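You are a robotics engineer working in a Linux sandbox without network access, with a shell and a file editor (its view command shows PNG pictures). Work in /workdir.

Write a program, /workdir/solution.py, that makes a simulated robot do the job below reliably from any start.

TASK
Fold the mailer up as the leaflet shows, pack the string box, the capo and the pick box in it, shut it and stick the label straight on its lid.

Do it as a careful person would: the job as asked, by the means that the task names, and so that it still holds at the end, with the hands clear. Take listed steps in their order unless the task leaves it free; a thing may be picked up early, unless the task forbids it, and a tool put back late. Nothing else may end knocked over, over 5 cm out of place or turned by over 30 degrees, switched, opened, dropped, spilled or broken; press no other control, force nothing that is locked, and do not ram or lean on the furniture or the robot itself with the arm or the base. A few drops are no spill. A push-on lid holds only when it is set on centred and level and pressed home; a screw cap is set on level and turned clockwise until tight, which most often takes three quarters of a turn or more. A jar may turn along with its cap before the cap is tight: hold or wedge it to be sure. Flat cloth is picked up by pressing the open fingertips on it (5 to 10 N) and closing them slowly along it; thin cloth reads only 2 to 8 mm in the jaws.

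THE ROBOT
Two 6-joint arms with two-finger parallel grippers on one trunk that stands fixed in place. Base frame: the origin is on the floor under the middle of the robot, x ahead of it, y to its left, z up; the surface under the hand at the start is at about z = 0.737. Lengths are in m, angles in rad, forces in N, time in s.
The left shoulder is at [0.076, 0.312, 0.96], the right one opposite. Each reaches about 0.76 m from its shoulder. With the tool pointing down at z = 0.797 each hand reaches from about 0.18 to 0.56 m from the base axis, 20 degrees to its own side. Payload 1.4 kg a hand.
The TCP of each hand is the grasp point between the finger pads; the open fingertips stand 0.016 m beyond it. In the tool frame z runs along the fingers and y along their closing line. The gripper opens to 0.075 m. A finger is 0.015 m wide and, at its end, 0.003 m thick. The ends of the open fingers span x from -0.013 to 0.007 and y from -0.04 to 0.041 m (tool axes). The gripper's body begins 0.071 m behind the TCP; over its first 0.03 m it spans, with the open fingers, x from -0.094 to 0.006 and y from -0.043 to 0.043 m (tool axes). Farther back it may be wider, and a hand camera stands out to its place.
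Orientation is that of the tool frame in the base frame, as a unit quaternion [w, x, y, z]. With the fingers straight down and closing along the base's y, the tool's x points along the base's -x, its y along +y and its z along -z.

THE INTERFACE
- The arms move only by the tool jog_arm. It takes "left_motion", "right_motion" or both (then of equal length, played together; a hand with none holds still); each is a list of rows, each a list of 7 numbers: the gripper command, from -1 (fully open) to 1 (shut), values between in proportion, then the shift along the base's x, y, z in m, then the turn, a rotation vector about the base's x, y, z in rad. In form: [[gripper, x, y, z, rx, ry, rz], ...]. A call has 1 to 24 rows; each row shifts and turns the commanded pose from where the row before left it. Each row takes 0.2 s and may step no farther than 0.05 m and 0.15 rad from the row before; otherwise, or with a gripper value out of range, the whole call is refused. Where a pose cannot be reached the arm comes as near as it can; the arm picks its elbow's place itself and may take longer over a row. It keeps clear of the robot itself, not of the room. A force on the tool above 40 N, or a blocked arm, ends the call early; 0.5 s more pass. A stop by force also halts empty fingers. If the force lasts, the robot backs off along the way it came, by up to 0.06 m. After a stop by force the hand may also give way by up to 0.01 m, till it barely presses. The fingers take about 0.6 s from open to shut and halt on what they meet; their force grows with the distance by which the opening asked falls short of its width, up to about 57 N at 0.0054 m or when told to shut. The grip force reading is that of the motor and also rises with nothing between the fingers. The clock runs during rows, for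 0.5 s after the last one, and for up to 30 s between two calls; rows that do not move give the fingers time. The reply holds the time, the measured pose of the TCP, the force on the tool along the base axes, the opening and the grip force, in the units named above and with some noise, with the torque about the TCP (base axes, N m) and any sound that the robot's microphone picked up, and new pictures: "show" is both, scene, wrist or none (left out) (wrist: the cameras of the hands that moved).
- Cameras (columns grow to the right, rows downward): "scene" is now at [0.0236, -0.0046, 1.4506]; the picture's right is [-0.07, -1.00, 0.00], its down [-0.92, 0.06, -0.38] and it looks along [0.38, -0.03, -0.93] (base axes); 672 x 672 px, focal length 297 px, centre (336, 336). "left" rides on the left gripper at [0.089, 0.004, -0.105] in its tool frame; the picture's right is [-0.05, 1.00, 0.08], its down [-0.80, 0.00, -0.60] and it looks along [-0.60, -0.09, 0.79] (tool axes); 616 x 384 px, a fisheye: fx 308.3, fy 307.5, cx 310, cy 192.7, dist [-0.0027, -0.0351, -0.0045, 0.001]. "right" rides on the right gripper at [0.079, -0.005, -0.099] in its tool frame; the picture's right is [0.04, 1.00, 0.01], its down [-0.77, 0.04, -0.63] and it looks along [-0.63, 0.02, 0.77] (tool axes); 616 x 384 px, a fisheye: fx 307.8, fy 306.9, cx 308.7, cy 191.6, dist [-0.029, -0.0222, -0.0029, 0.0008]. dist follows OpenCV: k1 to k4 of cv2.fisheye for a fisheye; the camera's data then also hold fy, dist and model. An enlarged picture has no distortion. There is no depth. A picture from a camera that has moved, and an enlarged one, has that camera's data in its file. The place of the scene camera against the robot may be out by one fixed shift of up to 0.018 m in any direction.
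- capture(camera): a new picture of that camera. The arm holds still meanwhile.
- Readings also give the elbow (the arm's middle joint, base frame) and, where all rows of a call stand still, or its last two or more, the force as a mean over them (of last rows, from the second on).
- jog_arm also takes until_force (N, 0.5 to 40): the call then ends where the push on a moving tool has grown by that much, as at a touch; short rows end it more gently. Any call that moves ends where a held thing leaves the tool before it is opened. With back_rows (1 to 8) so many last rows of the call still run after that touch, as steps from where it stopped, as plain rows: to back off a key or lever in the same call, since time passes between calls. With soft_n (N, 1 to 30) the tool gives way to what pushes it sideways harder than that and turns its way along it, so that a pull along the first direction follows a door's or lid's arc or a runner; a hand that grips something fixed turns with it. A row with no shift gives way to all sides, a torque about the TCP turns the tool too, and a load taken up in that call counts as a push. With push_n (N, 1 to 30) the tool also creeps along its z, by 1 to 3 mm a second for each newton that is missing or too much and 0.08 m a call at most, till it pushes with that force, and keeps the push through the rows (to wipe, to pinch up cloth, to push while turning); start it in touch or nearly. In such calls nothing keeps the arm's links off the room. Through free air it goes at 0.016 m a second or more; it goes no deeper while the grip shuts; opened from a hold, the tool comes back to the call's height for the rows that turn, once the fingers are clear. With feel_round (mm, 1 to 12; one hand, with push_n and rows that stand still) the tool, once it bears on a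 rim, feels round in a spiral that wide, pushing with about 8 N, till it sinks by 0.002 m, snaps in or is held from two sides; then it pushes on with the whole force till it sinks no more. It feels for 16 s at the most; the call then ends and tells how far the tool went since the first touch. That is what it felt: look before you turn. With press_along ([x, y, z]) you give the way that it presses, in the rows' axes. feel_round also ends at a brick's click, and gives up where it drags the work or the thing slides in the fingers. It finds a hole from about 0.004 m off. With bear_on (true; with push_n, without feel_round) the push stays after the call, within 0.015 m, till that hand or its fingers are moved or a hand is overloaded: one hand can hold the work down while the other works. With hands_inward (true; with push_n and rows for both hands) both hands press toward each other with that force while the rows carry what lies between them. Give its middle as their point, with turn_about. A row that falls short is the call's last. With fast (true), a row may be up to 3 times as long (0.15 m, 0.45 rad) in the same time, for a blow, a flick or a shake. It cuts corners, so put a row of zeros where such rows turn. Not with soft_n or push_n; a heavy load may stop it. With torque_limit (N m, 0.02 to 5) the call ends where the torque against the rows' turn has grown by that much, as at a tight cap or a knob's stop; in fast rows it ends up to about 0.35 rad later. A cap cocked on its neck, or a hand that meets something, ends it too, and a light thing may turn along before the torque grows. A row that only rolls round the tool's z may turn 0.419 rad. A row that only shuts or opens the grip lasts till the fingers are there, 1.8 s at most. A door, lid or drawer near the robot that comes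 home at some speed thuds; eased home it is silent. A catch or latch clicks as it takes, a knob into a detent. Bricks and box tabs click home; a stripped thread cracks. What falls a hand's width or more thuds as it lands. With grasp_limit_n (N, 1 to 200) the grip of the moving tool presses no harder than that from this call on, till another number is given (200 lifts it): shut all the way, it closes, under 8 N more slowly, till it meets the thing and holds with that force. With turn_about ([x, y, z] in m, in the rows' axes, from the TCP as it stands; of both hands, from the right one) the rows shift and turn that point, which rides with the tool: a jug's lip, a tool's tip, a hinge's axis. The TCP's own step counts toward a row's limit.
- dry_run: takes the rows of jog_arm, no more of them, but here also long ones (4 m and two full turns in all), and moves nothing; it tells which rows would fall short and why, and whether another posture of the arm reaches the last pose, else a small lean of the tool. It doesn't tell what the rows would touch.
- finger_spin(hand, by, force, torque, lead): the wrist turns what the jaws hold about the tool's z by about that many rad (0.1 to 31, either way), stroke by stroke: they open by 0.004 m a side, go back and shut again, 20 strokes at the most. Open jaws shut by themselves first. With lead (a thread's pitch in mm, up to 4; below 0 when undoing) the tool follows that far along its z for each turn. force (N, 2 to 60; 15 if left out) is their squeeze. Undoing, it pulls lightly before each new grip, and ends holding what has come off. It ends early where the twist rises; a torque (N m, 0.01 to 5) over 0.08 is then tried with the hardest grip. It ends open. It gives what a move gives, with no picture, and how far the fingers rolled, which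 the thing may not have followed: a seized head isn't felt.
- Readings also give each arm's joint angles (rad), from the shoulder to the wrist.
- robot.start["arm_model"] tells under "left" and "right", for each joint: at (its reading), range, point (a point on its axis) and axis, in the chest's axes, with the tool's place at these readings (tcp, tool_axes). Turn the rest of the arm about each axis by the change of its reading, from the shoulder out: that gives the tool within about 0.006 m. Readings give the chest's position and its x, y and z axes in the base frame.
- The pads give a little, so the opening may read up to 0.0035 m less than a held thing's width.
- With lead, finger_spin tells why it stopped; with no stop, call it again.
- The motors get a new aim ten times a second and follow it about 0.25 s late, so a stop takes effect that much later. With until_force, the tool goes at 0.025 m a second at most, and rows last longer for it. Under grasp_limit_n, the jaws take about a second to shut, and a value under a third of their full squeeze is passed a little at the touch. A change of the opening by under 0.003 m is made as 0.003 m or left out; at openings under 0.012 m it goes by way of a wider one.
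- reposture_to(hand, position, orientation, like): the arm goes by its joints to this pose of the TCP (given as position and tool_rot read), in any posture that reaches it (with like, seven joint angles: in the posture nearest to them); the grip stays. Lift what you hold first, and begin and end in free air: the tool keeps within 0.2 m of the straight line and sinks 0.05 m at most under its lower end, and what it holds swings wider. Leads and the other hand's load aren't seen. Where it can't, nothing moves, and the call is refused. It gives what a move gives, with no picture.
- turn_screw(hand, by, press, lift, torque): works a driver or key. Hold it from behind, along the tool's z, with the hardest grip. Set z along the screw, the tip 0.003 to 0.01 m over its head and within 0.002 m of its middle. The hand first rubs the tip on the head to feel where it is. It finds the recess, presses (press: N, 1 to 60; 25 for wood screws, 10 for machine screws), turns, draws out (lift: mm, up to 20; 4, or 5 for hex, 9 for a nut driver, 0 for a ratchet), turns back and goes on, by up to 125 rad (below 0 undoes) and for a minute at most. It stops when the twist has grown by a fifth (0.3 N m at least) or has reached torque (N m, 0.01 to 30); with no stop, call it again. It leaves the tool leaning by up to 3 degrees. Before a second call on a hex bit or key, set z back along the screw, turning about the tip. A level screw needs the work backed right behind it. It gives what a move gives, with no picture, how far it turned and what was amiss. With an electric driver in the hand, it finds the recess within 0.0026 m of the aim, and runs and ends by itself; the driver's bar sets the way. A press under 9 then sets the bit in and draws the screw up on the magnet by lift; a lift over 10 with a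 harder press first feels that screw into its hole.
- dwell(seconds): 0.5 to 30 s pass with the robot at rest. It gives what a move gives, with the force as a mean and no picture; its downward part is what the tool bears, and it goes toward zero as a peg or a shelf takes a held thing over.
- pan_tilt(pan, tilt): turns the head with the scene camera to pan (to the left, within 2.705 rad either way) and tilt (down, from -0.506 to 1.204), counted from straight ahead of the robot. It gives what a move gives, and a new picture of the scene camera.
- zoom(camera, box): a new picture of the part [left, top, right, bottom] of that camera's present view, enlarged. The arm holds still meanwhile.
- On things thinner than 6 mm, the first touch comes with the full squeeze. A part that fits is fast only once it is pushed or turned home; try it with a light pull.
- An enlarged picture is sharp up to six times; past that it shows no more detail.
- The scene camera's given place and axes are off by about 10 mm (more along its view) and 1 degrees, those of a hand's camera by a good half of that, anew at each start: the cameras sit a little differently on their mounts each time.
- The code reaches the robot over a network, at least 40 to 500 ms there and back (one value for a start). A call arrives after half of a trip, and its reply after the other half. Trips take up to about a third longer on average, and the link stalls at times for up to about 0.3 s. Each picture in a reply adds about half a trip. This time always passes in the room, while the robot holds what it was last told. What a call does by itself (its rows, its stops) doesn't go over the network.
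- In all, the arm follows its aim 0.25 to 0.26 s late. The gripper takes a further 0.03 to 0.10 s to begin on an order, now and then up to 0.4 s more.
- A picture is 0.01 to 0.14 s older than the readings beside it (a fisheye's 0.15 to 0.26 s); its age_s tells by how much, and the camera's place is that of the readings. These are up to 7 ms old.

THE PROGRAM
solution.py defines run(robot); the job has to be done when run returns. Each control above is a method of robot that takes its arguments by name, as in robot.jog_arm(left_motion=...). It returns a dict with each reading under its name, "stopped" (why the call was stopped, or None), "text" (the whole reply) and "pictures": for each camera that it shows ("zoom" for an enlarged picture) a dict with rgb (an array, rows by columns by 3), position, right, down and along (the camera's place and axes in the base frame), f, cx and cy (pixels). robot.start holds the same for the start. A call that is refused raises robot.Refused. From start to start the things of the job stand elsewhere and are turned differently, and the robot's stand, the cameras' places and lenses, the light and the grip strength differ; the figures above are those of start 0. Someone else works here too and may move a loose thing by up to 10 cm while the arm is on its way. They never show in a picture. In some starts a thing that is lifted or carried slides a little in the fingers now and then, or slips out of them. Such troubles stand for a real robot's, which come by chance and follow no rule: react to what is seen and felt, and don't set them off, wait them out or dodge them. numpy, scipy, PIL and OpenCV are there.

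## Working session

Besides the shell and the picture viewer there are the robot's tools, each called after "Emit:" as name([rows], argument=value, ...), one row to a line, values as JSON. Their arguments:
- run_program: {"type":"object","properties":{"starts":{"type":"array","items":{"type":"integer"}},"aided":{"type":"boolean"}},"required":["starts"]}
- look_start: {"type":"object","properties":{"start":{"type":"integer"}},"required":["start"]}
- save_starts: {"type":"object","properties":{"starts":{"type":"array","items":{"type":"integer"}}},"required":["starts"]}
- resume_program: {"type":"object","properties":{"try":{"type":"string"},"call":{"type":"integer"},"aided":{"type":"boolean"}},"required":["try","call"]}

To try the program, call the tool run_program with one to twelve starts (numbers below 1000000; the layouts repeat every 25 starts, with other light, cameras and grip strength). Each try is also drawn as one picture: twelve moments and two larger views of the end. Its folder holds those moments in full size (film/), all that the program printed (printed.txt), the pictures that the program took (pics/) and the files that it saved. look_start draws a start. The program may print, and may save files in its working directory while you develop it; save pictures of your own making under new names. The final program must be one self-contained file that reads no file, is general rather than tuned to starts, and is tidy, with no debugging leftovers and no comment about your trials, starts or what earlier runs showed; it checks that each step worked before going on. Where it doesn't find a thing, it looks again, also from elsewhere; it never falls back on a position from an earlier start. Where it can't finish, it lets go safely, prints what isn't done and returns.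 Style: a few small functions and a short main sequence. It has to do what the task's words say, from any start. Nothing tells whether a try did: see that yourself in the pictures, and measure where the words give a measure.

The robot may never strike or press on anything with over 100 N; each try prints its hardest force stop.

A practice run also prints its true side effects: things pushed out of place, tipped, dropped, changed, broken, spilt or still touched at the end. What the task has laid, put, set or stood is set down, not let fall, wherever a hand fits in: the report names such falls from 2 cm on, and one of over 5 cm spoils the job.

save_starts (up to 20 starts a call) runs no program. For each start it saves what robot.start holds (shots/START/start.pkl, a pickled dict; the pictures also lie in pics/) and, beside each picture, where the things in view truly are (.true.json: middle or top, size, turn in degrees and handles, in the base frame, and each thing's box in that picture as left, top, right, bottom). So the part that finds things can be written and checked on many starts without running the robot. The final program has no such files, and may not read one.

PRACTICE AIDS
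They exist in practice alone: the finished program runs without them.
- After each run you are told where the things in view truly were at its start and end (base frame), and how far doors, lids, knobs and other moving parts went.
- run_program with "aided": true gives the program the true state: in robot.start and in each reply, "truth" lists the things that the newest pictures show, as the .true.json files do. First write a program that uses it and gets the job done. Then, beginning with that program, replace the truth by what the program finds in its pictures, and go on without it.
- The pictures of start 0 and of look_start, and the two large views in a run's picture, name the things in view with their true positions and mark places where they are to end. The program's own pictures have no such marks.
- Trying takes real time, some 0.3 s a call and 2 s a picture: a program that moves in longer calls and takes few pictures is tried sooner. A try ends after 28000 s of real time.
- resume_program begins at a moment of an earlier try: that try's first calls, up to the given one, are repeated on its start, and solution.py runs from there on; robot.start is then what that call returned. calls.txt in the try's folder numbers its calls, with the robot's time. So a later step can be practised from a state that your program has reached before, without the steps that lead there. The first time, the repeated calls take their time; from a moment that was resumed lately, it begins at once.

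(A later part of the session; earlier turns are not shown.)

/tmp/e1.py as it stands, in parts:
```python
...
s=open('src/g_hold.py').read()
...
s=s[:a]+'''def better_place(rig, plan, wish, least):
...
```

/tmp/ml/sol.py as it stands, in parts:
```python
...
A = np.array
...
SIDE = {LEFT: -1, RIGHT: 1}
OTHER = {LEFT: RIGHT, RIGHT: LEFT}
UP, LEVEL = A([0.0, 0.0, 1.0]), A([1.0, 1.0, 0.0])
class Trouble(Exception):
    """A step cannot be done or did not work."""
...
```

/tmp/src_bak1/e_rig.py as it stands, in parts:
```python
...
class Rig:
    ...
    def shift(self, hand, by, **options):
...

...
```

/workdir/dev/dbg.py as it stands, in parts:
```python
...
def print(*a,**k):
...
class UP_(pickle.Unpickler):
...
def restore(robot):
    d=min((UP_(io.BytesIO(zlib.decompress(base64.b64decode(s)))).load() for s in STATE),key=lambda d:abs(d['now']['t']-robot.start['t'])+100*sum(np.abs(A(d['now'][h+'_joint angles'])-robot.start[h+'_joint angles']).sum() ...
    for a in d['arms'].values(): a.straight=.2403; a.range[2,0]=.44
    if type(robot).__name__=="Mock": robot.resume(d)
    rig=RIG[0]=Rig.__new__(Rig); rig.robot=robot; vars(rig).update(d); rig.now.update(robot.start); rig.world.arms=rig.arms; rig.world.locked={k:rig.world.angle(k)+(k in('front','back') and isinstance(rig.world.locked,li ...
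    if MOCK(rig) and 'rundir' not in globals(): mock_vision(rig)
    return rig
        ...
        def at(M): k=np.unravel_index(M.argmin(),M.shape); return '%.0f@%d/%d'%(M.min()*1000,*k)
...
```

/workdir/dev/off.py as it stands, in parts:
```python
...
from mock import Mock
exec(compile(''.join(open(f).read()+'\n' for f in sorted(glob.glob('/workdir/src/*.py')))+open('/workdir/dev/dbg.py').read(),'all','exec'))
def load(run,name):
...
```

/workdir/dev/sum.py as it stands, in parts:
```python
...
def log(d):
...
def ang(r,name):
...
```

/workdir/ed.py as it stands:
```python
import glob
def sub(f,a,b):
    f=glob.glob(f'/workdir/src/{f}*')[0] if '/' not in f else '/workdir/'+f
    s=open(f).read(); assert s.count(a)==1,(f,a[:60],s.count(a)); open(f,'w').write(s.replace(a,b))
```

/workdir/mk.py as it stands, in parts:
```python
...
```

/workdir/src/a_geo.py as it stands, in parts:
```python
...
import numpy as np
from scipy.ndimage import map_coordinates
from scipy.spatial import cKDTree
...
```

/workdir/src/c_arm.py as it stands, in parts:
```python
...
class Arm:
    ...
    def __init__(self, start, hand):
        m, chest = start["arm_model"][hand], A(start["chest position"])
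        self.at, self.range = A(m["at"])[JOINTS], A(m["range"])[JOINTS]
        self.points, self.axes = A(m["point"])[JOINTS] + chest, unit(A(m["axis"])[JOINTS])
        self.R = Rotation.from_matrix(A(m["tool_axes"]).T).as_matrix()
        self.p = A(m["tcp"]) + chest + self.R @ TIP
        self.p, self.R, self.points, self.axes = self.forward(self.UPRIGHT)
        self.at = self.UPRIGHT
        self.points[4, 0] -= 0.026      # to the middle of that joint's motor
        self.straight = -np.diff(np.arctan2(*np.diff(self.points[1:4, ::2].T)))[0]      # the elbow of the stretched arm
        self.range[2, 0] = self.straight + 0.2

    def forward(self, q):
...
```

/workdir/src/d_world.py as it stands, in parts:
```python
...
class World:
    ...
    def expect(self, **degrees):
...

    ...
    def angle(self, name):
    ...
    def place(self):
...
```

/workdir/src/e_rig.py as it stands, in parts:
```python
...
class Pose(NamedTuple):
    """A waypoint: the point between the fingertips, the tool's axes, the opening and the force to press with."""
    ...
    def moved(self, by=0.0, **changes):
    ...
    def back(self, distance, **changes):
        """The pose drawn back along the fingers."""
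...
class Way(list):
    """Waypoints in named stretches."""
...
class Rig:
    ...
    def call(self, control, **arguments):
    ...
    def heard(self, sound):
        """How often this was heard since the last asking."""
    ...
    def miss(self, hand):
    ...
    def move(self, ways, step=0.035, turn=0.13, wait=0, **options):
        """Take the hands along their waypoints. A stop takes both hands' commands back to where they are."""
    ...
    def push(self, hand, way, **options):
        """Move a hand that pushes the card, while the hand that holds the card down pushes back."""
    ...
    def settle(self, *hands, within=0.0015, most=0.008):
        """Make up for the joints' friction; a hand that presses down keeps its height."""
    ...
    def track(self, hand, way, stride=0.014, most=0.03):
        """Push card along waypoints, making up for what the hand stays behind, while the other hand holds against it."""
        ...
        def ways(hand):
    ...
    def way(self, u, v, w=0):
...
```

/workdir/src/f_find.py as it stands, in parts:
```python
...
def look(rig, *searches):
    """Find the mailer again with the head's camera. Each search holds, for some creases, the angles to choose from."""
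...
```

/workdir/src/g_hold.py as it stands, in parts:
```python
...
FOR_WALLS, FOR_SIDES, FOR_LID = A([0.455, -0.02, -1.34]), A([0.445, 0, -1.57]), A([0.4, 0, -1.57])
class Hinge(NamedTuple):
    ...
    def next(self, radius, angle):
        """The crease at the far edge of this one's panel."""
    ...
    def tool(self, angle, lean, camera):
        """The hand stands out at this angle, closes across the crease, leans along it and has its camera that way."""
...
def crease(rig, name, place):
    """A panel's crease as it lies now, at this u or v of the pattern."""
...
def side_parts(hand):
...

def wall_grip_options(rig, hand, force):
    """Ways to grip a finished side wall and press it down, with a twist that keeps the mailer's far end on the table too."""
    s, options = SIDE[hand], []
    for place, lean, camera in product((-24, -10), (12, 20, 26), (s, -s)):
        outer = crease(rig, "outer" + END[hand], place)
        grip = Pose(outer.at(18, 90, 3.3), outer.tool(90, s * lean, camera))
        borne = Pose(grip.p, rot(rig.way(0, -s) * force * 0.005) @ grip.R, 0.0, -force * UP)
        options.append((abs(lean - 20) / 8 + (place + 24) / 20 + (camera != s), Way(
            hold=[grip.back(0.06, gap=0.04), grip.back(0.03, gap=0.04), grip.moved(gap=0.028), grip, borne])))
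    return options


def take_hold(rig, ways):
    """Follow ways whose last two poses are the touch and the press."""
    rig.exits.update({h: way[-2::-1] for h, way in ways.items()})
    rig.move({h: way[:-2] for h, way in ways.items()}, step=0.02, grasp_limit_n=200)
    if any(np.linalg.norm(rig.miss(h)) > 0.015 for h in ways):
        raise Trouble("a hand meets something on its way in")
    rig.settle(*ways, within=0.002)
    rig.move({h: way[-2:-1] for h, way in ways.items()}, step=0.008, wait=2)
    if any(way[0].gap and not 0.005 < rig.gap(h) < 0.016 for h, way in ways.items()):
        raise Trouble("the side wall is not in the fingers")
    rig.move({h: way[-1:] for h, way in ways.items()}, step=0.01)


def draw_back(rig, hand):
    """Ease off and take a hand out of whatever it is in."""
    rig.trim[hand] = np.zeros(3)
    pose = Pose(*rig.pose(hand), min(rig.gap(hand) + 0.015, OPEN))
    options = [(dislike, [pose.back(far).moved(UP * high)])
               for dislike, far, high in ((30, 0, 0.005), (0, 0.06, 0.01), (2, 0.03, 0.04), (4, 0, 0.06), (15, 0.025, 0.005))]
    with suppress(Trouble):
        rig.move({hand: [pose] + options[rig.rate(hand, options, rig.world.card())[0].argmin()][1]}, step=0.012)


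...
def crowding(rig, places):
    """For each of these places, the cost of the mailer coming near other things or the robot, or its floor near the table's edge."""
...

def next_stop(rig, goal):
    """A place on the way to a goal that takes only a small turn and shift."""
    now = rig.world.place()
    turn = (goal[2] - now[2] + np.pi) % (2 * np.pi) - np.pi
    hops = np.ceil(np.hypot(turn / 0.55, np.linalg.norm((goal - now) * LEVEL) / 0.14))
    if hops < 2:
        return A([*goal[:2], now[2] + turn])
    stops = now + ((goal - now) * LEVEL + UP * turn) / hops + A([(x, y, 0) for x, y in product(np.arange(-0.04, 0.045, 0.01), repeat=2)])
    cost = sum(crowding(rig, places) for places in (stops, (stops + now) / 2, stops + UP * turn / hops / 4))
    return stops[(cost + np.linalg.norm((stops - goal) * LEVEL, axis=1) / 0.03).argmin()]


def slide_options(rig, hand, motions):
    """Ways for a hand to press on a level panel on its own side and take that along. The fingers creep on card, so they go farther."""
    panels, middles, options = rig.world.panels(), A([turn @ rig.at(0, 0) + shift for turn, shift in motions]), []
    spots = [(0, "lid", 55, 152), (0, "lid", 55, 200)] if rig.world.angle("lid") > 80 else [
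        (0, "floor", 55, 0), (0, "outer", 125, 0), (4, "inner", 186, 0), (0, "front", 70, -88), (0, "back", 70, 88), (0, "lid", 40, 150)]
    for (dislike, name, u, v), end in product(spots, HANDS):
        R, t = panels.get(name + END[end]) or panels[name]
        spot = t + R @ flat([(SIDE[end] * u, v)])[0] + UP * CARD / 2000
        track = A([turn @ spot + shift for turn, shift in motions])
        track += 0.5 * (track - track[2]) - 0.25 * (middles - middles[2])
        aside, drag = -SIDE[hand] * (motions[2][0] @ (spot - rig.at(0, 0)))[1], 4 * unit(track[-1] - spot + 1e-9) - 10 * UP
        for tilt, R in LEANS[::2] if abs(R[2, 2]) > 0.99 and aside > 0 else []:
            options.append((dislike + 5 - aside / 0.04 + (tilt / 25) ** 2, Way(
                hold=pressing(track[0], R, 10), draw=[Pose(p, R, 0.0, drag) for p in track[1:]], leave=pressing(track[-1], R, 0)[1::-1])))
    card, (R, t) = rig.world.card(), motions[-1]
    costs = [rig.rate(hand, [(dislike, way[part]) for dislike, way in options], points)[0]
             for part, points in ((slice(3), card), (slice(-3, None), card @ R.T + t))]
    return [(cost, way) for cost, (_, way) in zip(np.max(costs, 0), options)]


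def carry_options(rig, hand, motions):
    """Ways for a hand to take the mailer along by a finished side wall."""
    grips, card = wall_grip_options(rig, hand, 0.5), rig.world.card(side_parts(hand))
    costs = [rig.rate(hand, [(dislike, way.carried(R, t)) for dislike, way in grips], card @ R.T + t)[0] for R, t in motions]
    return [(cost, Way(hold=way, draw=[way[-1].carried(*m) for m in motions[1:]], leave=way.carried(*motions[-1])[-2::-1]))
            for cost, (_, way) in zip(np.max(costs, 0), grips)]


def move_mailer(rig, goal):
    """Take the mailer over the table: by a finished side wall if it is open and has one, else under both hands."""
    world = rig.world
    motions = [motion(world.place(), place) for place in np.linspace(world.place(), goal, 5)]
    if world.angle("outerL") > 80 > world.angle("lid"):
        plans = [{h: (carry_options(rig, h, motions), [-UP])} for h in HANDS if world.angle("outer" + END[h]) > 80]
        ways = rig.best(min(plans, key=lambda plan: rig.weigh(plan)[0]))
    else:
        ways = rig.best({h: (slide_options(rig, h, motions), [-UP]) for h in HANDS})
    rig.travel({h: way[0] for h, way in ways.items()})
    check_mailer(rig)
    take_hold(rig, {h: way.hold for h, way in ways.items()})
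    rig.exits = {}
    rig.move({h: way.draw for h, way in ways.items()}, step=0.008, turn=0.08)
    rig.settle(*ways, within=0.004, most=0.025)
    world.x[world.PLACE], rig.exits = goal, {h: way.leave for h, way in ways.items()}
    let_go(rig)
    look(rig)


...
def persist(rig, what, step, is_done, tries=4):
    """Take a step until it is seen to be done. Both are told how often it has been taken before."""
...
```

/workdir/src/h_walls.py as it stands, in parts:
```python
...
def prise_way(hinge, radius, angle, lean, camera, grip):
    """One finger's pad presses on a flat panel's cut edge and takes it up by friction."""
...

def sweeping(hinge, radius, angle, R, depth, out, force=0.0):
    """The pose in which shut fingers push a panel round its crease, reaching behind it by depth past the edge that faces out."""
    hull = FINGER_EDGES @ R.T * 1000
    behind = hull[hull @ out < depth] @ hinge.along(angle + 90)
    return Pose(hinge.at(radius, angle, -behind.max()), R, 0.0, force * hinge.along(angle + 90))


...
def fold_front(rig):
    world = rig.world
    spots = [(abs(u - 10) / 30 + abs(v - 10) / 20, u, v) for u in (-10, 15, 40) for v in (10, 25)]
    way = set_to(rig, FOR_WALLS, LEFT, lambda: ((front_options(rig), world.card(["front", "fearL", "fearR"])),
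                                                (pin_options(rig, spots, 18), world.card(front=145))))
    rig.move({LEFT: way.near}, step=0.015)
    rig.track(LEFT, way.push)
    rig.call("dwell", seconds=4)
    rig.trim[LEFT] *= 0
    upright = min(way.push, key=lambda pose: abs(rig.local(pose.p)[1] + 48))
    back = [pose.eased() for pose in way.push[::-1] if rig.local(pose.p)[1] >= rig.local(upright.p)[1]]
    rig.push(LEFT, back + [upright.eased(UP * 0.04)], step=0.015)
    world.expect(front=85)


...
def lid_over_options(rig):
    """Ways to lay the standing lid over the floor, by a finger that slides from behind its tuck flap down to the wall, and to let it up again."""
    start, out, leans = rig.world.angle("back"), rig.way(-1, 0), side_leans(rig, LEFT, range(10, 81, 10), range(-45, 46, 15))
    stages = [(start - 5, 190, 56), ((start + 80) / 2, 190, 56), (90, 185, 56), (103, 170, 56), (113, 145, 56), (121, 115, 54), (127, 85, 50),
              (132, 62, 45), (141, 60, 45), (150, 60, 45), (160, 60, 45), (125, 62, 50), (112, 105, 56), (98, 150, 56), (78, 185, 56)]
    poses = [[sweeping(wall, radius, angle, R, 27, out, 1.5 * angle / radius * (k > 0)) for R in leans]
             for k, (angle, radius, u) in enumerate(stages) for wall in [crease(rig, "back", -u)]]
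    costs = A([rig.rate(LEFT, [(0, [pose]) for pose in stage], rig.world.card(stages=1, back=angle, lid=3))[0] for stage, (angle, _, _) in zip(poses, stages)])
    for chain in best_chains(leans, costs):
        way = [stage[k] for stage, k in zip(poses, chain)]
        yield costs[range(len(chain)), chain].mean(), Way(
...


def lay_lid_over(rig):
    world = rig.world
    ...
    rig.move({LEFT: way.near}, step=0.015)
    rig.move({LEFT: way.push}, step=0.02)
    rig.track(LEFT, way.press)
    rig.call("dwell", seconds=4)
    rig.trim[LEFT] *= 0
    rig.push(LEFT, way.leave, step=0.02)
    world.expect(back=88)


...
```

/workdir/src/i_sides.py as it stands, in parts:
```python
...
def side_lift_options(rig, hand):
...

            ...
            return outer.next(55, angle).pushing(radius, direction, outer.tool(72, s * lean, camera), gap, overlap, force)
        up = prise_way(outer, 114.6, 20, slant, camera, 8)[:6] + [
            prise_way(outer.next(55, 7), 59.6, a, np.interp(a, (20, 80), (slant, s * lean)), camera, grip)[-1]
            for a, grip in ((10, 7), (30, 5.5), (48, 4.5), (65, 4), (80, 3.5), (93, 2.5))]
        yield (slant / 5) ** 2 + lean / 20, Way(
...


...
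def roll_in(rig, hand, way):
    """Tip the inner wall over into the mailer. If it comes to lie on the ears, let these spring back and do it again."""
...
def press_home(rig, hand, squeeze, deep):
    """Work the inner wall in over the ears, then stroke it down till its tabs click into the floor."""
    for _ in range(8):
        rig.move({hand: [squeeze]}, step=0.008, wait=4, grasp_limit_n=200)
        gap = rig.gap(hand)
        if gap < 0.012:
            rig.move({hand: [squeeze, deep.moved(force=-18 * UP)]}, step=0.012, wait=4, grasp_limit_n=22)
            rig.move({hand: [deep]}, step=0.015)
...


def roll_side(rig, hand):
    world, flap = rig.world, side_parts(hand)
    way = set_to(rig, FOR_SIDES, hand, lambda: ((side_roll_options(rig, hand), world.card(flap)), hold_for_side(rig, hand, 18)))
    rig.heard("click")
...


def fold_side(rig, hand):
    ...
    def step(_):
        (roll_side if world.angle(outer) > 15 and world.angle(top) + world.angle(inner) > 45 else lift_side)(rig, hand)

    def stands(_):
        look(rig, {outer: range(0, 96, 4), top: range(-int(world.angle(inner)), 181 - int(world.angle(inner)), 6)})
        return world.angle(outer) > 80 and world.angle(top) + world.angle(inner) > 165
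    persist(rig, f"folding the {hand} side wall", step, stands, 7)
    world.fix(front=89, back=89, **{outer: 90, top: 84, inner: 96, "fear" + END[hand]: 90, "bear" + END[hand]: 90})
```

```bash
cd /workdir && python3 dev/lg.py 118_start0 462 476 lr outerL topL innerL; python3 dev/lg.py 118_start16 358 364 lr outerL topL innerL; python3 dev/lg.py 118_start1 500 516 lr outerR topR innerR;python3 dev/lg.py 118_start1 535 544 lr outerR topR innerR; cat /tmp/t3.py; python3 /tmp/t3.py
```

```text
462 track  l[-107 -8 51] e[-2 -3 -4] F[1 0 0] g75 r[56 -5 1] e[3 0 1] F[2 -1 21] g0 outerL=49 topL=77 innerL=10 box[1 -1 1 0 t0] 
463 track  l[-107 -11 51] e[-1 0 -1] F[0 0 0] g75 r[56 -5 1] e[3 0 1] F[1 -1 20] g0 outerL=48 topL=77 innerL=10 box[1 -1 1 0 t0] 
464 track  l[-104 -18 56] e[1 3 4] F[1 0 -3] g75 r[56 -4 1] e[3 0 1] F[2 -1 21] g0  
465 track  l[-98 -20 65] e[1 4 2] F[-1 1 1] g75 r[56 -4 1] e[3 0 1] F[2 -1 21] g0 outerL=58 topL=77 innerL=10 box[1 -1 1 0 t0] 
466 track  l[-93 -21 68] e[3 5 5] F[0 0 0] g75 r[55 -4 1] e[3 0 1] F[2 -2 22] g0 outerL=68 topL=77 innerL=10 box[1 -1 1 0 t0] 
467 track  l[-88 -20 70] e[3 5 6] F[-1 0 0] g75 r[55 -4 2] e[4 0 1] F[2 -1 21] g0 outerL=77 topL=77 innerL=10 box[1 -1 1 0 t0] 
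468 track  l[-87 -19 69] e[2 3 7] F[-1 -1 -1] g75 r[55 -4 1] e[4 0 1] F[2 -2 21] g0  
469 track  l[-86 -18 73] e[1 2 2] F[0 0 0] g75 r[55 -4 1] e[4 0 1] F[2 -1 20] g0 outerL=80 topL=77 innerL=10 box[1 -1 1 0 t0] 
470 roll_in  l[-78 1 28] e[-1 6 -13] F[0 0 0] g38 r[59 6 9] e[3 -10 -6] F[0 0 1] g0 outerL=90 topL=76 innerL=64 box[3 -1 1 0 t0] stopped in row 18 (left hand): the held thing left
471 roll_in  l[-75 2 24] e[-4 4 -8] F[-3 -2 2] g39 r[58 -5 0] e[4 1 3] F[3 -3 23] g0 outerL=91 topL=81 innerL=60 box[3 -1 1 0 t0] 
472 press_home  l[-91 6 22] e[-3 0 -6] F[-1 -1 3] g8 r[59 -5 0] e[3 1 3] F[3 -1 22] g0 outerL=90 topL=68 innerL=112 box[4 0 1 -1 t0] 
473 press_home  l[-94 5 14] e[-1 6 -7] F[-4 -3 26] g9 r[59 -5 0] e[3 1 3] F[3 -2 22] g0 outerL=90 topL=82 innerL=98 box[4 0 1 -1 t0] 
474 press_home  l[-92 8 17] e[-2 2 -10] F[-4 -3 2] g9 r[59 -5 0] e[3 1 3] F[4 -1 24] g0 outerL=90 topL=83 innerL=98 box[4 0 1 -1 t0] 
475 roll_side  l[-89 -11 7] e[0 -5 3] F[0 0 0] g30 r[60 3 7] e[2 -8 -4] F[1 0 2] g0 outerL=90 topL=83 innerL=96 box[3 1 1 -1 t0] stopped in row 3 (right hand): the force on the to
476 draw_back  l[-90 -38 67] e[1 -1 2] F[0 0 -1] g45 r[60 3 7] e[0 1 0] F[1 0 0] g0  
358 track  l[-99 -14 63] e[2 -1 3] F[-1 1 -1] g75 r[55 -6 2] e[2 2 1] F[3 -2 21] g0 outerL=54 topL=68 innerL=-1 box[-1 0 2 -0 t0] 
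359 track  l[-95 -16 69] e[3 1 2] F[-3 -1 1] g75 r[55 -6 2] e[2 2 1] F[4 -1 20] g0 outerL=64 topL=68 innerL=-1 box[-1 0 2 -0 t0] 
360 track  l[-88 -16 73] e[3 1 2] F[-2 0 -1] g75 r[55 -5 2] e[2 2 1] F[3 -1 21] g0 outerL=78 topL=68 innerL=-1 box[-1 0 2 -0 t0] 
361 track  l[-86 -15 74] e[1 1 1] F[-3 1 0] g75 r[55 -5 2] e[2 2 1] F[2 -1 21] g0 outerL=81 topL=68 innerL=-1 box[-1 0 2 -0 t0] 
362 roll_in  l[-75 1 20] e[-5 4 -5] F[-2 -2 2] g40 r[58 -7 2] e[2 1 1] F[4 -1 21] g0 outerL=90 topL=98 innerL=43 box[3 -2 2 -0 t0] 
363 press_home  l[-91 2 21] e[-3 3 -5] F[-2 -1 0] g8 r[54 0 7] e[6 -5 -4] F[0 0 2] g0 outerL=90 topL=69 innerL=111 box[4 -1 2 -0 t0] stopped in row 4 (right hand): the force on the to
364 draw_back  l[-86 -25 82] e[-4 -1 2] F[0 1 0] g24 r[55 0 7] e[0 0 0] F[0 1 1] g0 outerL=90 topL=70 innerL=107 box[4 -1 2 -0 t0] 
500 press_home  l[-94 -30 13] e[-3 4 6] F[-7 -1 24] g9 r[89 9 24] e[6 -3 -9] F[5 -2 7] g18 outerR=89 topR=87 innerR=76 box[-1 0 2 1 t0] 
501 press_home  l[-94 -30 14] e[-3 4 6] F[-6 -3 26] g9 r[87 11 24] e[8 -5 -9] F[0 -1 1] g34 outerR=88 topR=88 innerR=63 box[-1 0 2 1 t0] 
502 press_home  l[-94 -30 13] e[-3 4 6] F[-5 0 23] g9 r[89 11 24] e[7 -5 -8] F[4 -2 5] g19 outerR=90 topR=86 innerR=78 box[-1 0 2 1 t0] 
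503 press_home  l[-94 -30 14] e[-3 4 6] F[-7 -3 26] g9 r[86 12 24] e[9 -6 -9] F[0 0 1] g35 outerR=88 topR=88 innerR=63 box[-1 0 2 1 t0] 
504 press_home  l[-94 -30 13] e[-3 4 6] F[-6 0 24] g9 r[89 12 24] e[7 -6 -9] F[5 -2 5] g19 outerR=89 topR=89 innerR=74 box[-1 0 2 1 t0] 
505 press_home  l[-94 -30 14] e[-3 4 6] F[-7 -3 26] g9 r[89 12 24] e[6 -6 -9] F[0 -1 1] g35 outerR=88 topR=89 innerR=64 box[-1 0 2 1 t0] 
506 press_home  l[-94 -30 13] e[-3 4 6] F[-6 0 25] g9 r[90 12 24] e[5 -6 -8] F[5 -1 7] g15 outerR=90 topR=74 innerR=96 box[-1 0 2 1 t0] 
507 press_home  l[-94 -30 13] e[-3 4 6] F[-6 -2 26] g9 r[88 12 24] e[7 -6 -8] F[-1 1 0] g31 outerR=88 topR=85 innerR=72 box[-1 0 2 1 t0] 
508 press_home  l[-94 -30 13] e[-3 4 6] F[-6 -2 25] g9 r[90 12 23] e[5 -6 -8] F[4 0 6] g15 outerR=90 topR=74 innerR=95 box[-1 0 2 1 t0] 
509 press_home  l[-94 -30 13] e[-3 4 6] F[-6 -3 27] g9 r[87 13 24] e[8 -7 -9] F[-1 0 0] g31 outerR=88 topR=83 innerR=72 box[-1 0 2 1 t0] 
510 press_home  l[-94 -30 13] e[-3 4 6] F[-6 -2 24] g9 r[90 12 24] e[5 -6 -8] F[5 -2 6] g15 outerR=90 topR=75 innerR=94 box[-1 0 2 1 t0] 
511 press_home  l[-94 -30 13] e[-3 4 6] F[-6 -3 26] g9 r[87 13 24] e[8 -7 -9] F[0 0 0] g31 outerR=88 topR=85 innerR=70 box[-1 0 2 1 t0] 
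512 press_home  l[-94 -30 13] e[-3 4 6] F[-6 -1 23] g9 r[89 13 24] e[6 -7 -9] F[4 0 5] g18 outerR=90 topR=82 innerR=83 box[-1 0 2 1 t0] 
513 press_home  l[-94 -30 13] e[-3 4 6] F[-5 -2 25] g9 r[89 13 24] e[6 -7 -9] F[0 0 1] g34 outerR=88 topR=85 innerR=70 box[-1 0 2 1 t0] 
514 roll_side  l[-96 -32 13] e[-1 6 7] F[-4 -3 26] g9 r[89 14 16] e[2 -4 -7] F[1 0 0] g30 outerR=89 topR=92 innerR=69 box[-1 0 2 1 t0] 
515 roll_side  l[-96 -32 13] e[-1 6 7] F[-4 -2 25] g9 r[102 -52 127] e[-4 -2 1] F[1 0 -1] g70 topR=69 innerR=47 box[-1 0 2 1 t0] 
516 let_go  l[-96 -22 19] e[-1 -4 0] F[1 1 -1] g9 r[102 -52 126] e[-4 -2 1] F[0 0 -1] g70 topR=69 innerR=47 box[0 1 3 -0 t1] 
535 track  l[-93 -28 15] e[-4 4 4] F[-6 -1 25] g9 r[94 -18 68] e[-5 2 4] F[0 1 0] g75 outerR=67 topR=69 innerR=47 box[0 0 2 -0 t0] 
536 track  l[-93 -28 15] e[-4 4 4] F[-6 -1 24] g9 r[89 -18 71] e[-4 3 4] F[0 0 -2] g75 outerR=74 topR=69 innerR=47 box[0 0 2 -0 t0] 
537 track  l[-93 -28 15] e[-4 4 4] F[-7 -1 24] g9 r[87 -17 72] e[-3 2 4] F[2 0 0] g75 outerR=79 topR=69 innerR=47 box[0 0 2 -0 t0] 
538 track  l[-93 -28 15] e[-4 4 4] F[-6 0 24] g9 r[85 -17 72] e[-1 2 4] F[1 -1 -1] g75 outerR=82 topR=69 innerR=47 box[0 0 2 -0 t0] 
539 roll_in  l[-95 -29 15] e[-4 4 4] F[-6 -2 23] g9 r[77 5 23] e[3 0 -8] F[3 -2 1] g40 outerR=90 topR=88 innerR=54 box[-2 -1 2 -0 t0] 
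540 press_home  l[-95 -29 15] e[-4 4 5] F[-5 -1 22] g9 r[93 8 22] e[2 -3 -7] F[-1 1 2] g8 outerR=90 topR=74 innerR=106 box[-3 0 2 -0 t0] 
541 press_home  l[-95 -29 15] e[-4 4 5] F[-7 -1 23] g9 r[94 6 17] e[1 4 -10] F[1 -4 26] g9 outerR=90 topR=81 innerR=99 box[-2 1 2 -0 t0] 
542 press_home  l[-95 -29 15] e[-4 4 5] F[-5 -2 24] g9 r[94 9 20] e[1 0 -13] F[3 -5 11] g9 outerR=90 topR=82 innerR=99 box[-2 1 2 -0 t0] 
543 roll_side  l[-98 -31 14] e[-2 5 6] F[-4 2 23] g9 r[93 -13 8] e[-3 -4 1] F[0 -1 0] g30 outerR=90 topR=82 innerR=97 box[-2 1 2 -0 t0] 
544 roll_side  l[-98 -31 14] e[-2 5 6] F[-4 1 25] g9 r[99 -16 126] e[-2 -1 1] F[0 0 -1] g70 topR=82 innerR=97 box[-2 1 2 -0 t0] 
import sys; sys.path.insert(0,'dev')
from sum import *
import numpy as np
for n in (1,3,5,7,12,13,16,20):
    L=log(f'runs/118_start{n}')
    for r in L:
        if r['by'][-1].startswith('roll_in') and L[r['n']]['by'][-1].startswith('press_home'):
            h='left' if r['now']['left_finger_gap']>.02 else 'right'; s=''
            for q in L[r['n']-1:r['n']+6]:
                if q is r or q['by'][-1].startswith('press') and q['now'][h+'_finger_force']>40: s+=' z%2.0f g%2.0f t%3.0f i%3.0f |'%((q['pose'][h][0][2]-q['x'][44])*1000,q['now'][h+'_finger_gap']*1000,ang(q,h+' wall top') or -1,ang(q,h+' inner wall') or -1)
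            print('%2d'%n,r['n'],h[0],s)
 1 446 l  z26 g38 t 73 i 69 | z24 g 8 t 69 i111 |
 1 497 r  z27 g39 t 99 i 38 | z26 g14 t 74 i 96 | z24 g18 t 87 i 76 | z24 g19 t 86 i 78 |
 1 539 r  z23 g40 t 88 i 54 | z22 g 8 t 74 i106 |
 3 448 l  z22 g38 t 99 i 43 | z22 g 8 t 70 i110 |
 3 537 r  z21 g40 t100 i 41 | z20 g15 t 73 i 98 | z21 g 8 t 70 i110 |
 5 464 l  z24 g39 t 99 i 39 | z23 g17 t 84 i 82 | z20 g 9 t 69 i111 |
 5 544 r  z22 g40 t 99 i 40 | z19 g15 t 74 i 97 | z19 g 9 t 84 i 97 |
 7 503 l  z28 g40 t 60 i 77 | z26 g 8 t 62 i118 | z16 g 8 t 81 i 99 |
 7 569 r  z26 g38 t100 i 39 | z25 g18 t 86 i 78 | z26 g20 t 98 i 62 | z25 g19 t 90 i 73 |
 7 612 r  z20 g40 t 97 i 46 | z19 g 9 t 75 i105 |
12 367 l  z21 g39 t 98 i 44 | z22 g 9 t 69 i111 |
12 421 r  z27 g40 t100 i 36 | z25 g 9 t 70 i110 |
13 358 l  z28 g38 t 62 i 77 | z26 g 9 t 64 i115 |
13 440 r  z27 g40 t 99 i 36 | z25 g17 t 85 i 80 | z22 g 9 t 70 i110 |
16 362 l  z20 g40 t 98 i 43 | z21 g 8 t 69 i111 |
20 402 l  z24 g41 t 81 i 57 | z22 g17 t 84 i 82 | z19 g 8 t 69 i111 |
20 481 r  z29 g40 t100 i 33 | z28 g18 t 86 i 77 | z28 g19 t 95 i 66 | z29 g18 t 93 i 69 |
20 524 r  z25 g40 t 95 i 44 | z23 g16 t 79 i 89 | z23 g18 t 88 i 77 | z23 g19 t 88 i 76 |
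```

```bash
cd /workdir && grep -n "heard" src/*.py | cut -c1-140; for s in 0 1 3 5 7 12 13 16 20; do echo -n "$s: "; grep -h "heard" runs/118_start$s/trace.txt | sed 's/  */ /g; s/heard: //' | cut -c1-60 | tr '\n' ' '; echo; done; python3 dev/lg.py 118_start0 396 407 l outerL topL innerL bearL fearL front back;  ./tr 118_start0 | sed -n '/front wall 0/,/left side wall 0/p' | grep -v "^[0-9]* -" | cut -c1-110 | tr '\n' '|'
```

```text
src/e_rig.py:73:        self.sounds += "".join(re.findall(r"heard:.*", self.now["text"]))
src/e_rig.py:76:    def heard(self, sound):
src/e_rig.py:77:        """How often this was heard since the last asking."""
src/i_sides.py:113:            if rig.heard("click"):
src/i_sides.py:121:    rig.heard("click")
0: 473 ! ['click, click'] 
1: 449 ! ['click, click'] 541 ! ['click, click'] 
3: 450 ! ['click, click'] 541 ! ['click, click'] 
5: 468 ! ['click, click'] 546 ! ['click, click'] 
7: 508 ! ['click, click'] 614 ! ['click, click'] 
12: 369 ! ['click, click'] 423 ! ['click, click'] 
13: 361 ! ['click, click'] 444 ! ['click, click'] 
16: 
20: 406 ! ['click, click'] 534 ! ['click, click'] 
396 track  l[-90 -17 70] e[5 1 6] F[-1 -1 0] g75 outerL=73 topL=63 innerL=-1 bearL=95 fearL=91 front=79 box[0 -1 1 -0 t0] 
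397 track  l[-86 -17 71] e[1 1 4] F[-2 1 -2] g75 outerL=79 topL=63 innerL=-1 bearL=95 fearL=91 front=79 box[0 -1 1 -0 t0] 
398 track  l[-85 -18 73] e[0 2 3] F[-2 0 -1] g75 outerL=80 topL=63 innerL=-1 bearL=95 fearL=91 front=79 box[0 -1 1 -0 t0] 
399 roll_in  l[-70 -13 57] e[-9 12 -41] F[-6 -7 16] g41 outerL=94 topL=67 innerL=22 bearL=124 fearL=120 front=80 box[4 -1 1 -0 t0] 
400 roll_in  l[-82 -7 75] e[-7 -10 -14] F[-2 0 1] g40 outerL=93 topL=74 innerL=8 bearL=113 fearL=113 front=80 box[4 -1 1 -0 t0] 
401 roll_in  l[-69 -2 57] e[-10 1 -41] F[-6 -6 16] g41 outerL=94 topL=68 innerL=22 bearL=113 fearL=113 front=80 box[4 -1 1 -0 t0] 
402 roll_in  l[-81 -6 75] e[-7 -10 -14] F[-3 1 2] g41 outerL=93 topL=74 innerL=9 bearL=111 fearL=111 front=80 box[4 -1 1 -0 t0] 
403 roll_in  l[-70 -2 57] e[-9 1 -42] F[-6 -6 15] g41 outerL=93 topL=69 innerL=22 bearL=110 fearL=110 front=80 box[4 -1 1 -0 t0] 
404 roll_in  l[-82 -5 75] e[-7 -12 -14] F[-3 2 0] g40 outerL=93 topL=74 innerL=9 bearL=110 fearL=110 front=80 box[4 -1 1 -0 t0] 
405 roll_in  l[-70 0 57] e[-9 -1 -42] F[-6 -7 16] g41 outerL=93 topL=71 innerL=20 bearL=109 fearL=108 front=81 box[4 -1 1 -0 t0] 
406 roll_in  l[-82 -6 75] e[-7 -10 -14] F[-2 1 3] g40 outerL=93 topL=75 innerL=9 bearL=108 fearL=108 front=81 box[4 -1 1 -0 t0] 
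407 draw_back  l[-125 -27 115] e[-3 -1 1] F[-1 1 -1] g55 outerL=53 topL=74 innerL=9 fearL=91 front=81 back=81 box[4 -1 1 -0 t0] 
154 here inf -> goal (0.49 -0.04 -82) dislike 2|154 MOVE to (0.490 -0.040 -82) |162 done F13/12 err [-4 -3 0] |184 prised back=50 fearL=47|188 peak fearL=56 front=52|192 done F6/14 fearL=9 front=21|232 done F14/19 fearL=-3 fearR=-10 front=86|280 done F9/27 err [ 7 1 -2] back=148 bearL=-29 bearR=-13|285 MOVE to (0.450 -0.040 -82) |293 done F12/12 bearL=-4|297 done F1/2 |298 plan 11 9s l[-146 -103 66] t24@-120 c@-160 | r[58 -4 21] t43@-38 c@-105|307 peak back=86 fearL=162 front=81|308 done F2/18 fearL=91|312 plan 16 19s l[-161 95 61] t32@-180 c@-97 | r[58 -4 21] t43@-38 c@-105|321 peak back=82 bearL=171 front=83|322 done F2/16 bearL=95 fearL=81 front=78|335 peak fearR=164 front=80|336 done F21/3 fearR=91|340 plan 15 30s r[144 111 51] t40@-20 c@-84 | l[-40 -4 21] t30@-98 c@-98|350 peak back=80 bearR=167 fearR=104|351 done F21/2 bearR=93 fearR=90|
```

```bash
cd /workdir && cat > /tmp/t4.py <<'EOF'
import sys; sys.path.insert(0,'dev')
from sum import *
import numpy as np
for d in sorted(glob.glob(f'runs/{sys.argv[1]}_start*'),key=lambda s:int(s.split('start')[-1])):
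    L=log(d); s=''
    for r in L:
        b=r['by'][-1]
        if r['control']=='dwell' and b.startswith(('fold_front','lay_lid','bear_on')):
            w='front wall' if 'front' in str(r['by']) else 'back wall'; q=[x for x in L[r['n']-4:r['n']] if ang(x,w) is not None][-1:]; rest=next((ang(x,w) for x in L[r['n']:] if x['control']=='zoom'),0)
            y=r['x'][47]; R=np.array([[np.cos(y),-np.sin(y),0],[np.sin(y),np.cos(y),0],[0,0,1]]); I=lambda v:'%d %d %d'%tuple(np.round(v))
            s+=f" {r['n']} {w[0]} {q and ang(q[0],w) or 0:.0f}>{rest or 0:.0f} p[{I((r['pose']['left'][0]-r['x'][42:45])@R*1000)}] e[{I((r['goal']['left'][0]-r['pose']['left'][0])@R*1000)}] F[{I(np.array(r['now']['left_wrist_force'])@R)}] |"
    first=next((r for r in L if any(b.startswith('lift_side') for b in r['by'])),None)
    if first: z=[x for x in L[:first['n']] if x['control']=='zoom'][-2]; s+=f" => {ang(z,'front wall') or 0:.0f} {ang(z,'back wall') or 0:.0f}"
    print(d.split('start')[1],s)
EOF
python3 /tmp/t4.py 118
```

```text
0  231 f 144>0 p[-30 -12 18] e[4 9 -3] F[-3 -5 11] | 279 b 148>0 p[-43 8 27] e[-2 -2 -3] F[1 4 8] | => 0 0
1  273 f 146>0 p[-27 -10 18] e[1 7 -3] F[-2 -5 14] | 317 b 152>0 p[-44 8 28] e[-1 -2 -4] F[-4 1 15] | => 0 0
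2  228 f 148>0 p[-47 -10 19] e[2 6 -4] F[-3 -5 13] | 273 b 150>0 p[-43 8 31] e[-2 -2 -4] F[0 2 7] | 315 b 158>0 p[-44 8 25] e[-1 -2 -1] F[0 2 9] |
3  224 f 158>0 p[-28 -8 14] e[2 5 1] F[-3 -4 13] | 260 b 137>0 p[-47 4 23] e[1 3 5] F[-1 4 4] | 302 b 148>0 p[-42 14 29] e[-3 -8 -5] F[-4 5 13] | => 0 0
5  273 f 158>0 p[-26 -5 15] e[0 2 0] F[-2 -4 10] | 321 b 152>0 p[-44 10 28] e[-1 -4 -4] F[-3 4 10] | => 0 0
7  236 f 147>0 p[-27 -8 20] e[1 5 -5] F[-2 -5 13] | 314 b 148>0 p[-39 17 33] e[-6 -10 -5] F[0 6 8] | => 0 0
9 
12  197 f 147>0 p[-27 -10 19] e[1 6 -4] F[-3 -5 14] | 243 b 148>0 p[-43 7 31] e[-2 0 -4] F[2 0 8] | => 0 0
13  195 f 148>0 p[-28 -9 19] e[2 6 -3] F[-3 -5 13] | 236 b 146>0 p[-44 14 35] e[-1 -7 -9] F[-3 5 11] | => 0 0
16  199 f 158>0 p[-27 -6 14] e[1 3 1] F[-3 -5 12] | 243 b 150>0 p[-43 12 29] e[-2 -7 -5] F[-1 4 8] | => 0 0
20  223 f 158>0 p[-25 -4 15] e[-1 1 0] F[-1 -4 10] | 265 b 144>0 p[-43 14 32] e[-2 -8 -5] F[0 3 5] | => 0 0
22 
```

```bash
cd /workdir && cat > /tmp/p.py <<'EOF'
from ed import sub
import re
# sounds
sub('e_','''        """How often this was heard since the last asking."""
        count, self.sounds = self.sounds.count(sound), ""
        return count
''','''        return sound in self.sounds
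''')
# sides
sub('i_','prise_way(outer, 114.6, 20, slant, camera, 8)[:6]','prise_way(outer, 114.6, 20, slant, camera, 11)[:6]')
sub('i_','((10, 7), (30, 5.5), (48, 4.5), (65, 4), (80, 3.5), (93, 2.5))','((10, 9), (30, 7), (48, 5.5), (65, 4.5), (80, 3.5), (93, 2.5))')
sub('i_','''    for _ in range(8):
        rig.move({hand: [squeeze]}, step=0.008, wait=4, grasp_limit_n=200)
        gap = rig.gap(hand)
        if gap < 0.012:
''','''    hold = rig.goal[OTHER[hand]]
    for _ in range(8):
        rig.trim[hand] = np.clip(rig.trim[hand] + rig.miss(hand), -0.012, 0) * UP
        rig.move({hand: [rig.goal[hand]], OTHER[hand]: [hold.moved(force=0.6 * hold.force * UP)]}, wait=1)
        rig.move({hand: [squeeze]}, step=0.008, wait=4, grasp_limit_n=200)
        gap = rig.gap(hand)
        if gap < 0.012:
            rig.trim[hand] *= 0
''')
sub('i_','''    rig.heard("click")
    rig.move({hand: way.near}, step=0.02)
    rig.track(hand, way.stand)
    rig.trim[hand] *= 0
    roll_in(rig, hand, way.roll)
    press_home(rig, hand, *way.home)
    rig.push(hand, way.leave[:1], wait=3, grasp_limit_n=200)
    rig.move({hand: way.leave}, step=0.02)
    world.expect(**dict(zip(flap, (90, 84, 96))))
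''','''    rig.sounds = ""
    if world.angle(flap[0]) > 80:
        rig.move({hand: way.leave[2:0:-1] + [way.home[0].moved(gap=0.04)]}, step=0.015)
    else:
        rig.move({hand: way.near}, step=0.02)
        rig.track(hand, way.stand)
        rig.trim[hand] *= 0
        roll_in(rig, hand, way.roll)
    world.expect(**dict(zip(flap, (90, 84, 96))))
    press_home(rig, hand, *way.home)
    rig.trim[hand] *= 0
    rig.move({hand: way.leave[:1]}, wait=3, grasp_limit_n=200)
    rig.move({hand: way.leave}, step=0.02)
''')
sub('i_','''        (roll_side if world.angle(outer) > 15 and world.angle(top) + world.angle(inner) > 45 else lift_side)(rig, hand)

    def stands(_):
        look(rig, {outer: range(0, 96, 4), top: range(-int(world.angle(inner)), 181 - int(world.angle(inner)), 6)})
        return world.angle(outer) > 80 and world.angle(top) + world.angle(inner) > 165
    persist(rig, f"folding the {hand} side wall", step, stands, 7)
''','''        bent = world.angle(outer) > 80 or world.angle(outer) > 15 and world.angle(top) + world.angle(inner) > 45
        (roll_side if bent else lift_side)(rig, hand)

    def is_locked(_):
        look(rig, {outer: range(0, 96, 5), top: range(0, 91, 6), inner: (0, 96)})
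        return world.angle(outer) > 80 and rig.heard("click")
    persist(rig, f"folding the {hand} side wall", step, is_locked, 9)
''')
sub('i_','''def roll_side(rig, hand):
''','''def roll_side(rig, hand):
    """Roll a side wall up, unless it stands already, and lock it."""
''')
# walls
sub('h_','''def sweeping(hinge''','''def bear_down(rig, hand):
    """Press on till a hand is as low as it is meant to be, and give the crease time to set."""
    for _ in range(4):
        rig.trim[hand] += 1.5 * np.clip(rig.miss(hand), -0.005, 0) * UP
        rig.move({hand: [rig.goal[hand]]})
    rig.call("dwell", seconds=3)
    rig.trim[hand] *= 0


def sweeping(hinge''')
sub('h_','''    rig.track(LEFT, way.push)
    rig.call("dwell", seconds=4)
    rig.trim[LEFT] *= 0
''','''    rig.track(LEFT, way.push)
    bear_down(rig, LEFT)
''')
sub('h_','''    rig.track(LEFT, way.press)
    rig.call("dwell", seconds=4)
    rig.trim[LEFT] *= 0
''','''    rig.track(LEFT, way.press)
    bear_down(rig, LEFT)
''')
sub('h_','(132, 62, 45), (141, 60, 45), (150, 60, 45), (160, 60, 45)','(132, 60, 45), (141, 58, 45), (150, 58, 45), (160, 58, 45)')
# carry
sub('g_','''def wall_grip_options(rig, hand, force):''','''def gripping(grip, borne):
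    return Way(hold=[grip.back(0.06, gap=0.04), grip.back(0.03, gap=0.04), grip.moved(gap=0.028), grip, borne])


def wall_grip_options(rig, hand, force):''')
sub('g_','''        options.append((abs(lean - 20) / 8 + (place + 24) / 20 + (camera != s), Way(
            hold=[grip.back(0.06, gap=0.04), grip.back(0.03, gap=0.04), grip.moved(gap=0.028), grip, borne])))
    return options
''','''        options.append((abs(lean - 20) / 8 + (place + 24) / 20 + (camera != s), gripping(grip, borne)))
    return options


def front_grip_options(rig, hand):
    front = crease(rig, "front", 28 * SIDE[hand])
    return [(4 + (lean / 20) ** 2, gripping(grip, grip.moved(force=-0.5 * UP))) for lean, camera in product(range(-30, 31, 15), (1, -1))
            for grip in [Pose(front.at(28, 90), front.tool(90, lean, camera))]]
''')
sub('g_','''    """Ways for a hand to take the mailer along by a finished side wall."""
    grips, card = wall_grip_options(rig, hand, 0.5), rig.world.card(side_parts(hand))
''','''    """Ways for a hand to take the mailer along by a wall that is locked."""
    grips, card = wall_grip_options(rig, hand, 0.5), rig.world.card(side_parts(hand) + ["front"])
    if rig.world.angle("outerR") > 80:
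        grips += front_grip_options(rig, hand)
''')
sub('g_','''not 0.005 < rig.gap(h) < 0.016 for h, way in ways.items()):
        raise Trouble("the side wall is not in the fingers")''','''not 0.001 < rig.gap(h) < 0.016 for h, way in ways.items()):
        raise Trouble("the wall is not in the fingers")''')
sub('g_','by a finished side wall if it is open and has one, else under both hands','by a wall if it is open and has a locked one, else under both hands')
sub('g_','''    rig.settle(*ways, within=0.004, most=0.025)
''','''    with suppress(Trouble):
        rig.settle(*ways, within=0.004, most=0.025)
''')
s=open('src/g_hold.py').read(); a=s.index('def next_stop'); b=s.index('def slide_options')
s=s[:a]+'''def next_stop(rig, goal):
    """A place on the least crowded way to a goal that takes only a small turn and shift."""
    now, cell = rig.world.place(), A([0.015, 0.015, 0.06])
    start = ((now - goal + np.pi) % (2 * np.pi) - np.pi) / cell
    corner = np.minimum(start, 0).round() - 6
    cells = np.stack(np.indices(np.abs(start).round().astype(int) + 13), -1) + corner
    toll = A([crowding(rig, now + (layer.reshape(-1, 3) - start) * cell) for layer in cells]).reshape(cells.shape[:3]) / 10
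    rest, lengths = np.where(cells.any(-1), 1e9, 0), np.linalg.norm(np.indices((3, 3, 3)) - 1, axis=0)
    for _ in range(80):
        rest = np.minimum(rest, grey_erosion(rest, structure=-lengths) + toll)
    hop = np.linalg.norm(cells - start, axis=-1)
    near = (hop < 9.3) & ((hop > 2) | (rest == 0))
    line = map_coordinates(toll, (np.linspace(start, cells[near], 10) - corner).T, order=1).mean(1)
    return now + (cells[near][(hop[near] * (0.5 + 0.5 * line) + rest[near]).argmin()] - start) * cell


'''+s[b:]
open('src/g_hold.py','w').write(s)
sub('a_','import map_coordinates','import grey_erosion, map_coordinates')
sub('c_','''        self.range[2, 0] = self.straight + 0.2
''','''        self.range[1:3, 0] = -0.6, self.straight + 0.2
''')
sub('dev/dbg.py','a.range[2,0]=.44','a.range[1:3,0]=-.6,.44')
EOF
PYTHONPATH=. python3 /tmp/p.py; cat allmock; grep -h "would meet" runs/118_start*/trace.txt | head; python3 - <<'EOF'
import sys; sys.path.insert(0,'/workdir/dev')
from sum import *
import numpy as np
for d in sorted(glob.glob('/workdir/runs/118_start*')):
    L=log(d); q=[(round(r['now'][h+'_joint angles'][1],2),r['n'],r['by'][-1]) for r in L for h in('left','right')]
    print(d[-7:],sorted(q)[:2])
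EOF
```

```text
#!/bin/sh
mkdir -p /tmp/ml; cp solution.py /tmp/ml/sol.py
seq ${1:-0} ${2:-24} | OMP_NUM_THREADS=1 OPENBLAS_NUM_THREADS=1 xargs -P2 -I{} sh -c 'SOL=/tmp/ml/sol.py python3 dev/mock.py {} > /tmp/ml/{}.txt 2>&1'
128   !  ['right hand out of reach, approached as far as the arm can: row 5 (row 5: the arm would meet the robo']
319   !  ['right hand out of reach, approached as far as the arm can: row 1 (row 1: the arm would meet the robo']
321   !  ['right hand out of reach, approached as far as the arm can: row 2 (row 2: the arm would meet the robo']
388   !  ['right hand out of reach, approached as far as the arm can: row 1 (row 1: the arm would meet the robo']
389   !  ['right hand out of reach, approached as far as the arm can: row 2 (row 2: the arm would meet the robo']
_start0 [(-0.08, 152, 'travel:941'), (-0.08, 381, 'travel:941')]
_start1 [(0.01, 1, 'travel:941'), (0.01, 3, 'travel:941')]
start12 [(0.0, 308, 'travel:941'), (0.0, 309, 'close_view:971')]
start13 [(-0.32, 18, 'travel:941'), (-0.11, 573, 'step:1951')]
start16 [(0.0, 97, 'travel:941'), (0.0, 98, 'close_view:971')]
_start2 [(-0.01, 140, 'travel:941'), (-0.01, 141, 'close_view:971')]
start20 [(-0.12, 688, 'step:1951'), (-0.12, 689, 'let_go:1287')]
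start22 [(-0.72, 128, 'travel:941'), (-0.71, 129, 'draw_back:1279')]
_start3 [(-0.16, 642, 'step:1951'), (-0.16, 643, 'let_go:1287')]
_start5 [(-0.41, 118, 'travel:941'), (-0.13, 575, 'travel:941')]
_start7 [(-0.28, 444, 'travel:941'), (-0.16, 444, 'travel:941')]
_start9 [(0.01, 3, 'travel:941'), (0.01, 4, 'close_view:971')]
```

```bash
cd /workdir && sed -i 's/(0.5 + 0.5 \* line)/(0.5 + 0.7 * line)/' src/g_hold.py && grep -l "would meet" runs/118_start*/trace.txt; python3 - <<'EOF'
import sys; sys.path.insert(0,'/workdir/dev')
from sum import *
import numpy as np
for d in sorted(glob.glob('/workdir/runs/118_start*')):
    for r in log(d):
        if 'would meet' in r['now']['text']: print(d[-7:],r['n'],r['by'],[l for l in r['now']['text'].split('\n') if 'would meet' in l][0][60:],r['now']['right_joint angles'],r['now']['left_joint angles'])
EOF
cat > /tmp/p.py <<'EOF'
from ed import sub
sub('m_','''    yield "shutting the lid", shut_lid
''','''    yield "squaring the mailer up again", partial(square_up, wish=FOR_LID, within=(0.06, 0.06, 0.25))
    yield "shutting the lid", shut_lid
''')
EOF
PYTHONPATH=. python3 /tmp/p.py; ./mk.py all; (time ./allmock) > /tmp/am.txt 2>&1 &
```

```text
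runs/118_start22/trace.txt
runs/118_start3/trace.txt
runs/118_start7/trace.txt
start22 128 ['move_mailer:1354', 'travel:941'] ow 5 (row 5: the arm would meet the robot's body; short by 0.016 m and 0.105 rad) [-0.199, -0.721, 0.0, 2.34, 1.192, 1.525, -0.019] [-0.852, 0.03, 0.0, 1.848, 1.244, 1.552, 0.124]
_start3 319 ['move_mailer:1359', 'settle:859'] ow 1 (row 1: the arm would meet the robot's body; short by 0.004 m and 0.0 rad) [0.429, 0.475, 0.0, 2.587, -0.695, 1.501, 0.476] [0.302, 0.457, 0.0, 2.477, -0.264, 1.466, 1.346]
_start3 321 ['persist:1456', 'draw_back:1279'] ow 2 (row 2: the arm would meet the robot's body; short by 0.012 m and 0.0 rad) [0.429, 0.468, 0.0, 2.585, -0.693, 1.484, 0.482] [0.279, 0.129, 0.0, 2.541, 0.0, 1.461, 1.328]
_start7 388 ['move_mailer:1359', 'settle:859'] ow 1 (row 1: the arm would meet the robot's body; short by 0.005 m and 0.0 rad) [0.672, 0.52, 0.0, 2.278, -0.131, 1.93, 1.08] [0.227, 0.52, 0.0, 2.258, 0.091, 1.477, 1.316]
_start7 389 ['persist:1456', 'draw_back:1279'] ow 2 (row 2: the arm would meet the robot's body; short by 0.009 m and 0.0 rad) [0.682, 0.515, 0.0, 2.279, -0.138, 1.923, 1.084] [0.227, 0.52, 0.0, 2.258, 0.094, 1.475, 1.314]
```

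```bash
cd /workdir && sleep 200; tail -n 3 /tmp/ml/0.txt /tmp/ml/1.txt; grep -h "MOVE\|here" /tmp/ml/[01].txt | cut -c1-120
```

```text
==> /tmp/ml/0.txt <==
483   best 0 l[ 0 38 75] t0@-180 c@150
494 END ok t=886 real 151 cpu 150
mock calls 494 t 885.8999999999997

==> /tmp/ml/1.txt <==
505   best 0 l[ 0 38 75] t0@-180 c@-30
514 END ok t=915 real 176 cpu 174
mock calls 514 t 914.5999999999993
2   MOVE to (0.395 -0.040 -61) crowd [0. 0. 0. 0. 0.]
13   MOVE to (0.410 -0.040 -82) crowd [0.  0.  0.6 1.3 1.5]
61   here inf -> goal (0.49 -0.02 -82) dislike 2
61   MOVE to (0.490 -0.020 -82) crowd [0.  0.  0.  0.2 1. ]
159   MOVE to (0.450 -0.040 -82) crowd [1.  0.1 0.  0.  0. ]
267   here inf -> goal (0.45 -0.00 -90) dislike 0
267   MOVE to (0.450 -0.000 -90) crowd [0. 0. 0. 0. 0.]
367   MOVE to (0.390 -0.000 -90) crowd [0. 0. 0. 0. 0.]
2   MOVE to (0.480 0.020 5) crowd [0. 0. 0. 0. 0.]
13   MOVE to (0.450 0.035 -26) crowd [0. 0. 0. 0. 0.]
22   MOVE to (0.450 0.065 -57) crowd [0. 0. 0. 0. 0.]
33   MOVE to (0.450 0.080 -74) crowd [0. 0. 0. 0. 0.]
79   here inf -> goal (0.43 -0.02 -90) dislike 0
79   MOVE to (0.430 -0.020 -90) crowd [0.  0.  0.  0.  0.3]
173   MOVE to (0.430 -0.000 -98) crowd [0.3 0.3 0.2 0.2 0.1]
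371   here inf -> goal (0.41 -0.00 -90) dislike 0
371   MOVE to (0.410 -0.000 -90) crowd [0.1 0.4 0.7 1.2 1.8]
423   here inf -> goal (0.41 0.08 -90) dislike 3
423   MOVE to (0.410 0.080 -90) crowd [1.8 1.4 1.  0.7 0.4]
476   here 30 -> goal (0.41 -0.00 -90) dislike 0
476   MOVE to (0.410 -0.000 -90) crowd [0.4 0.7 1.  1.4 1.8]
```

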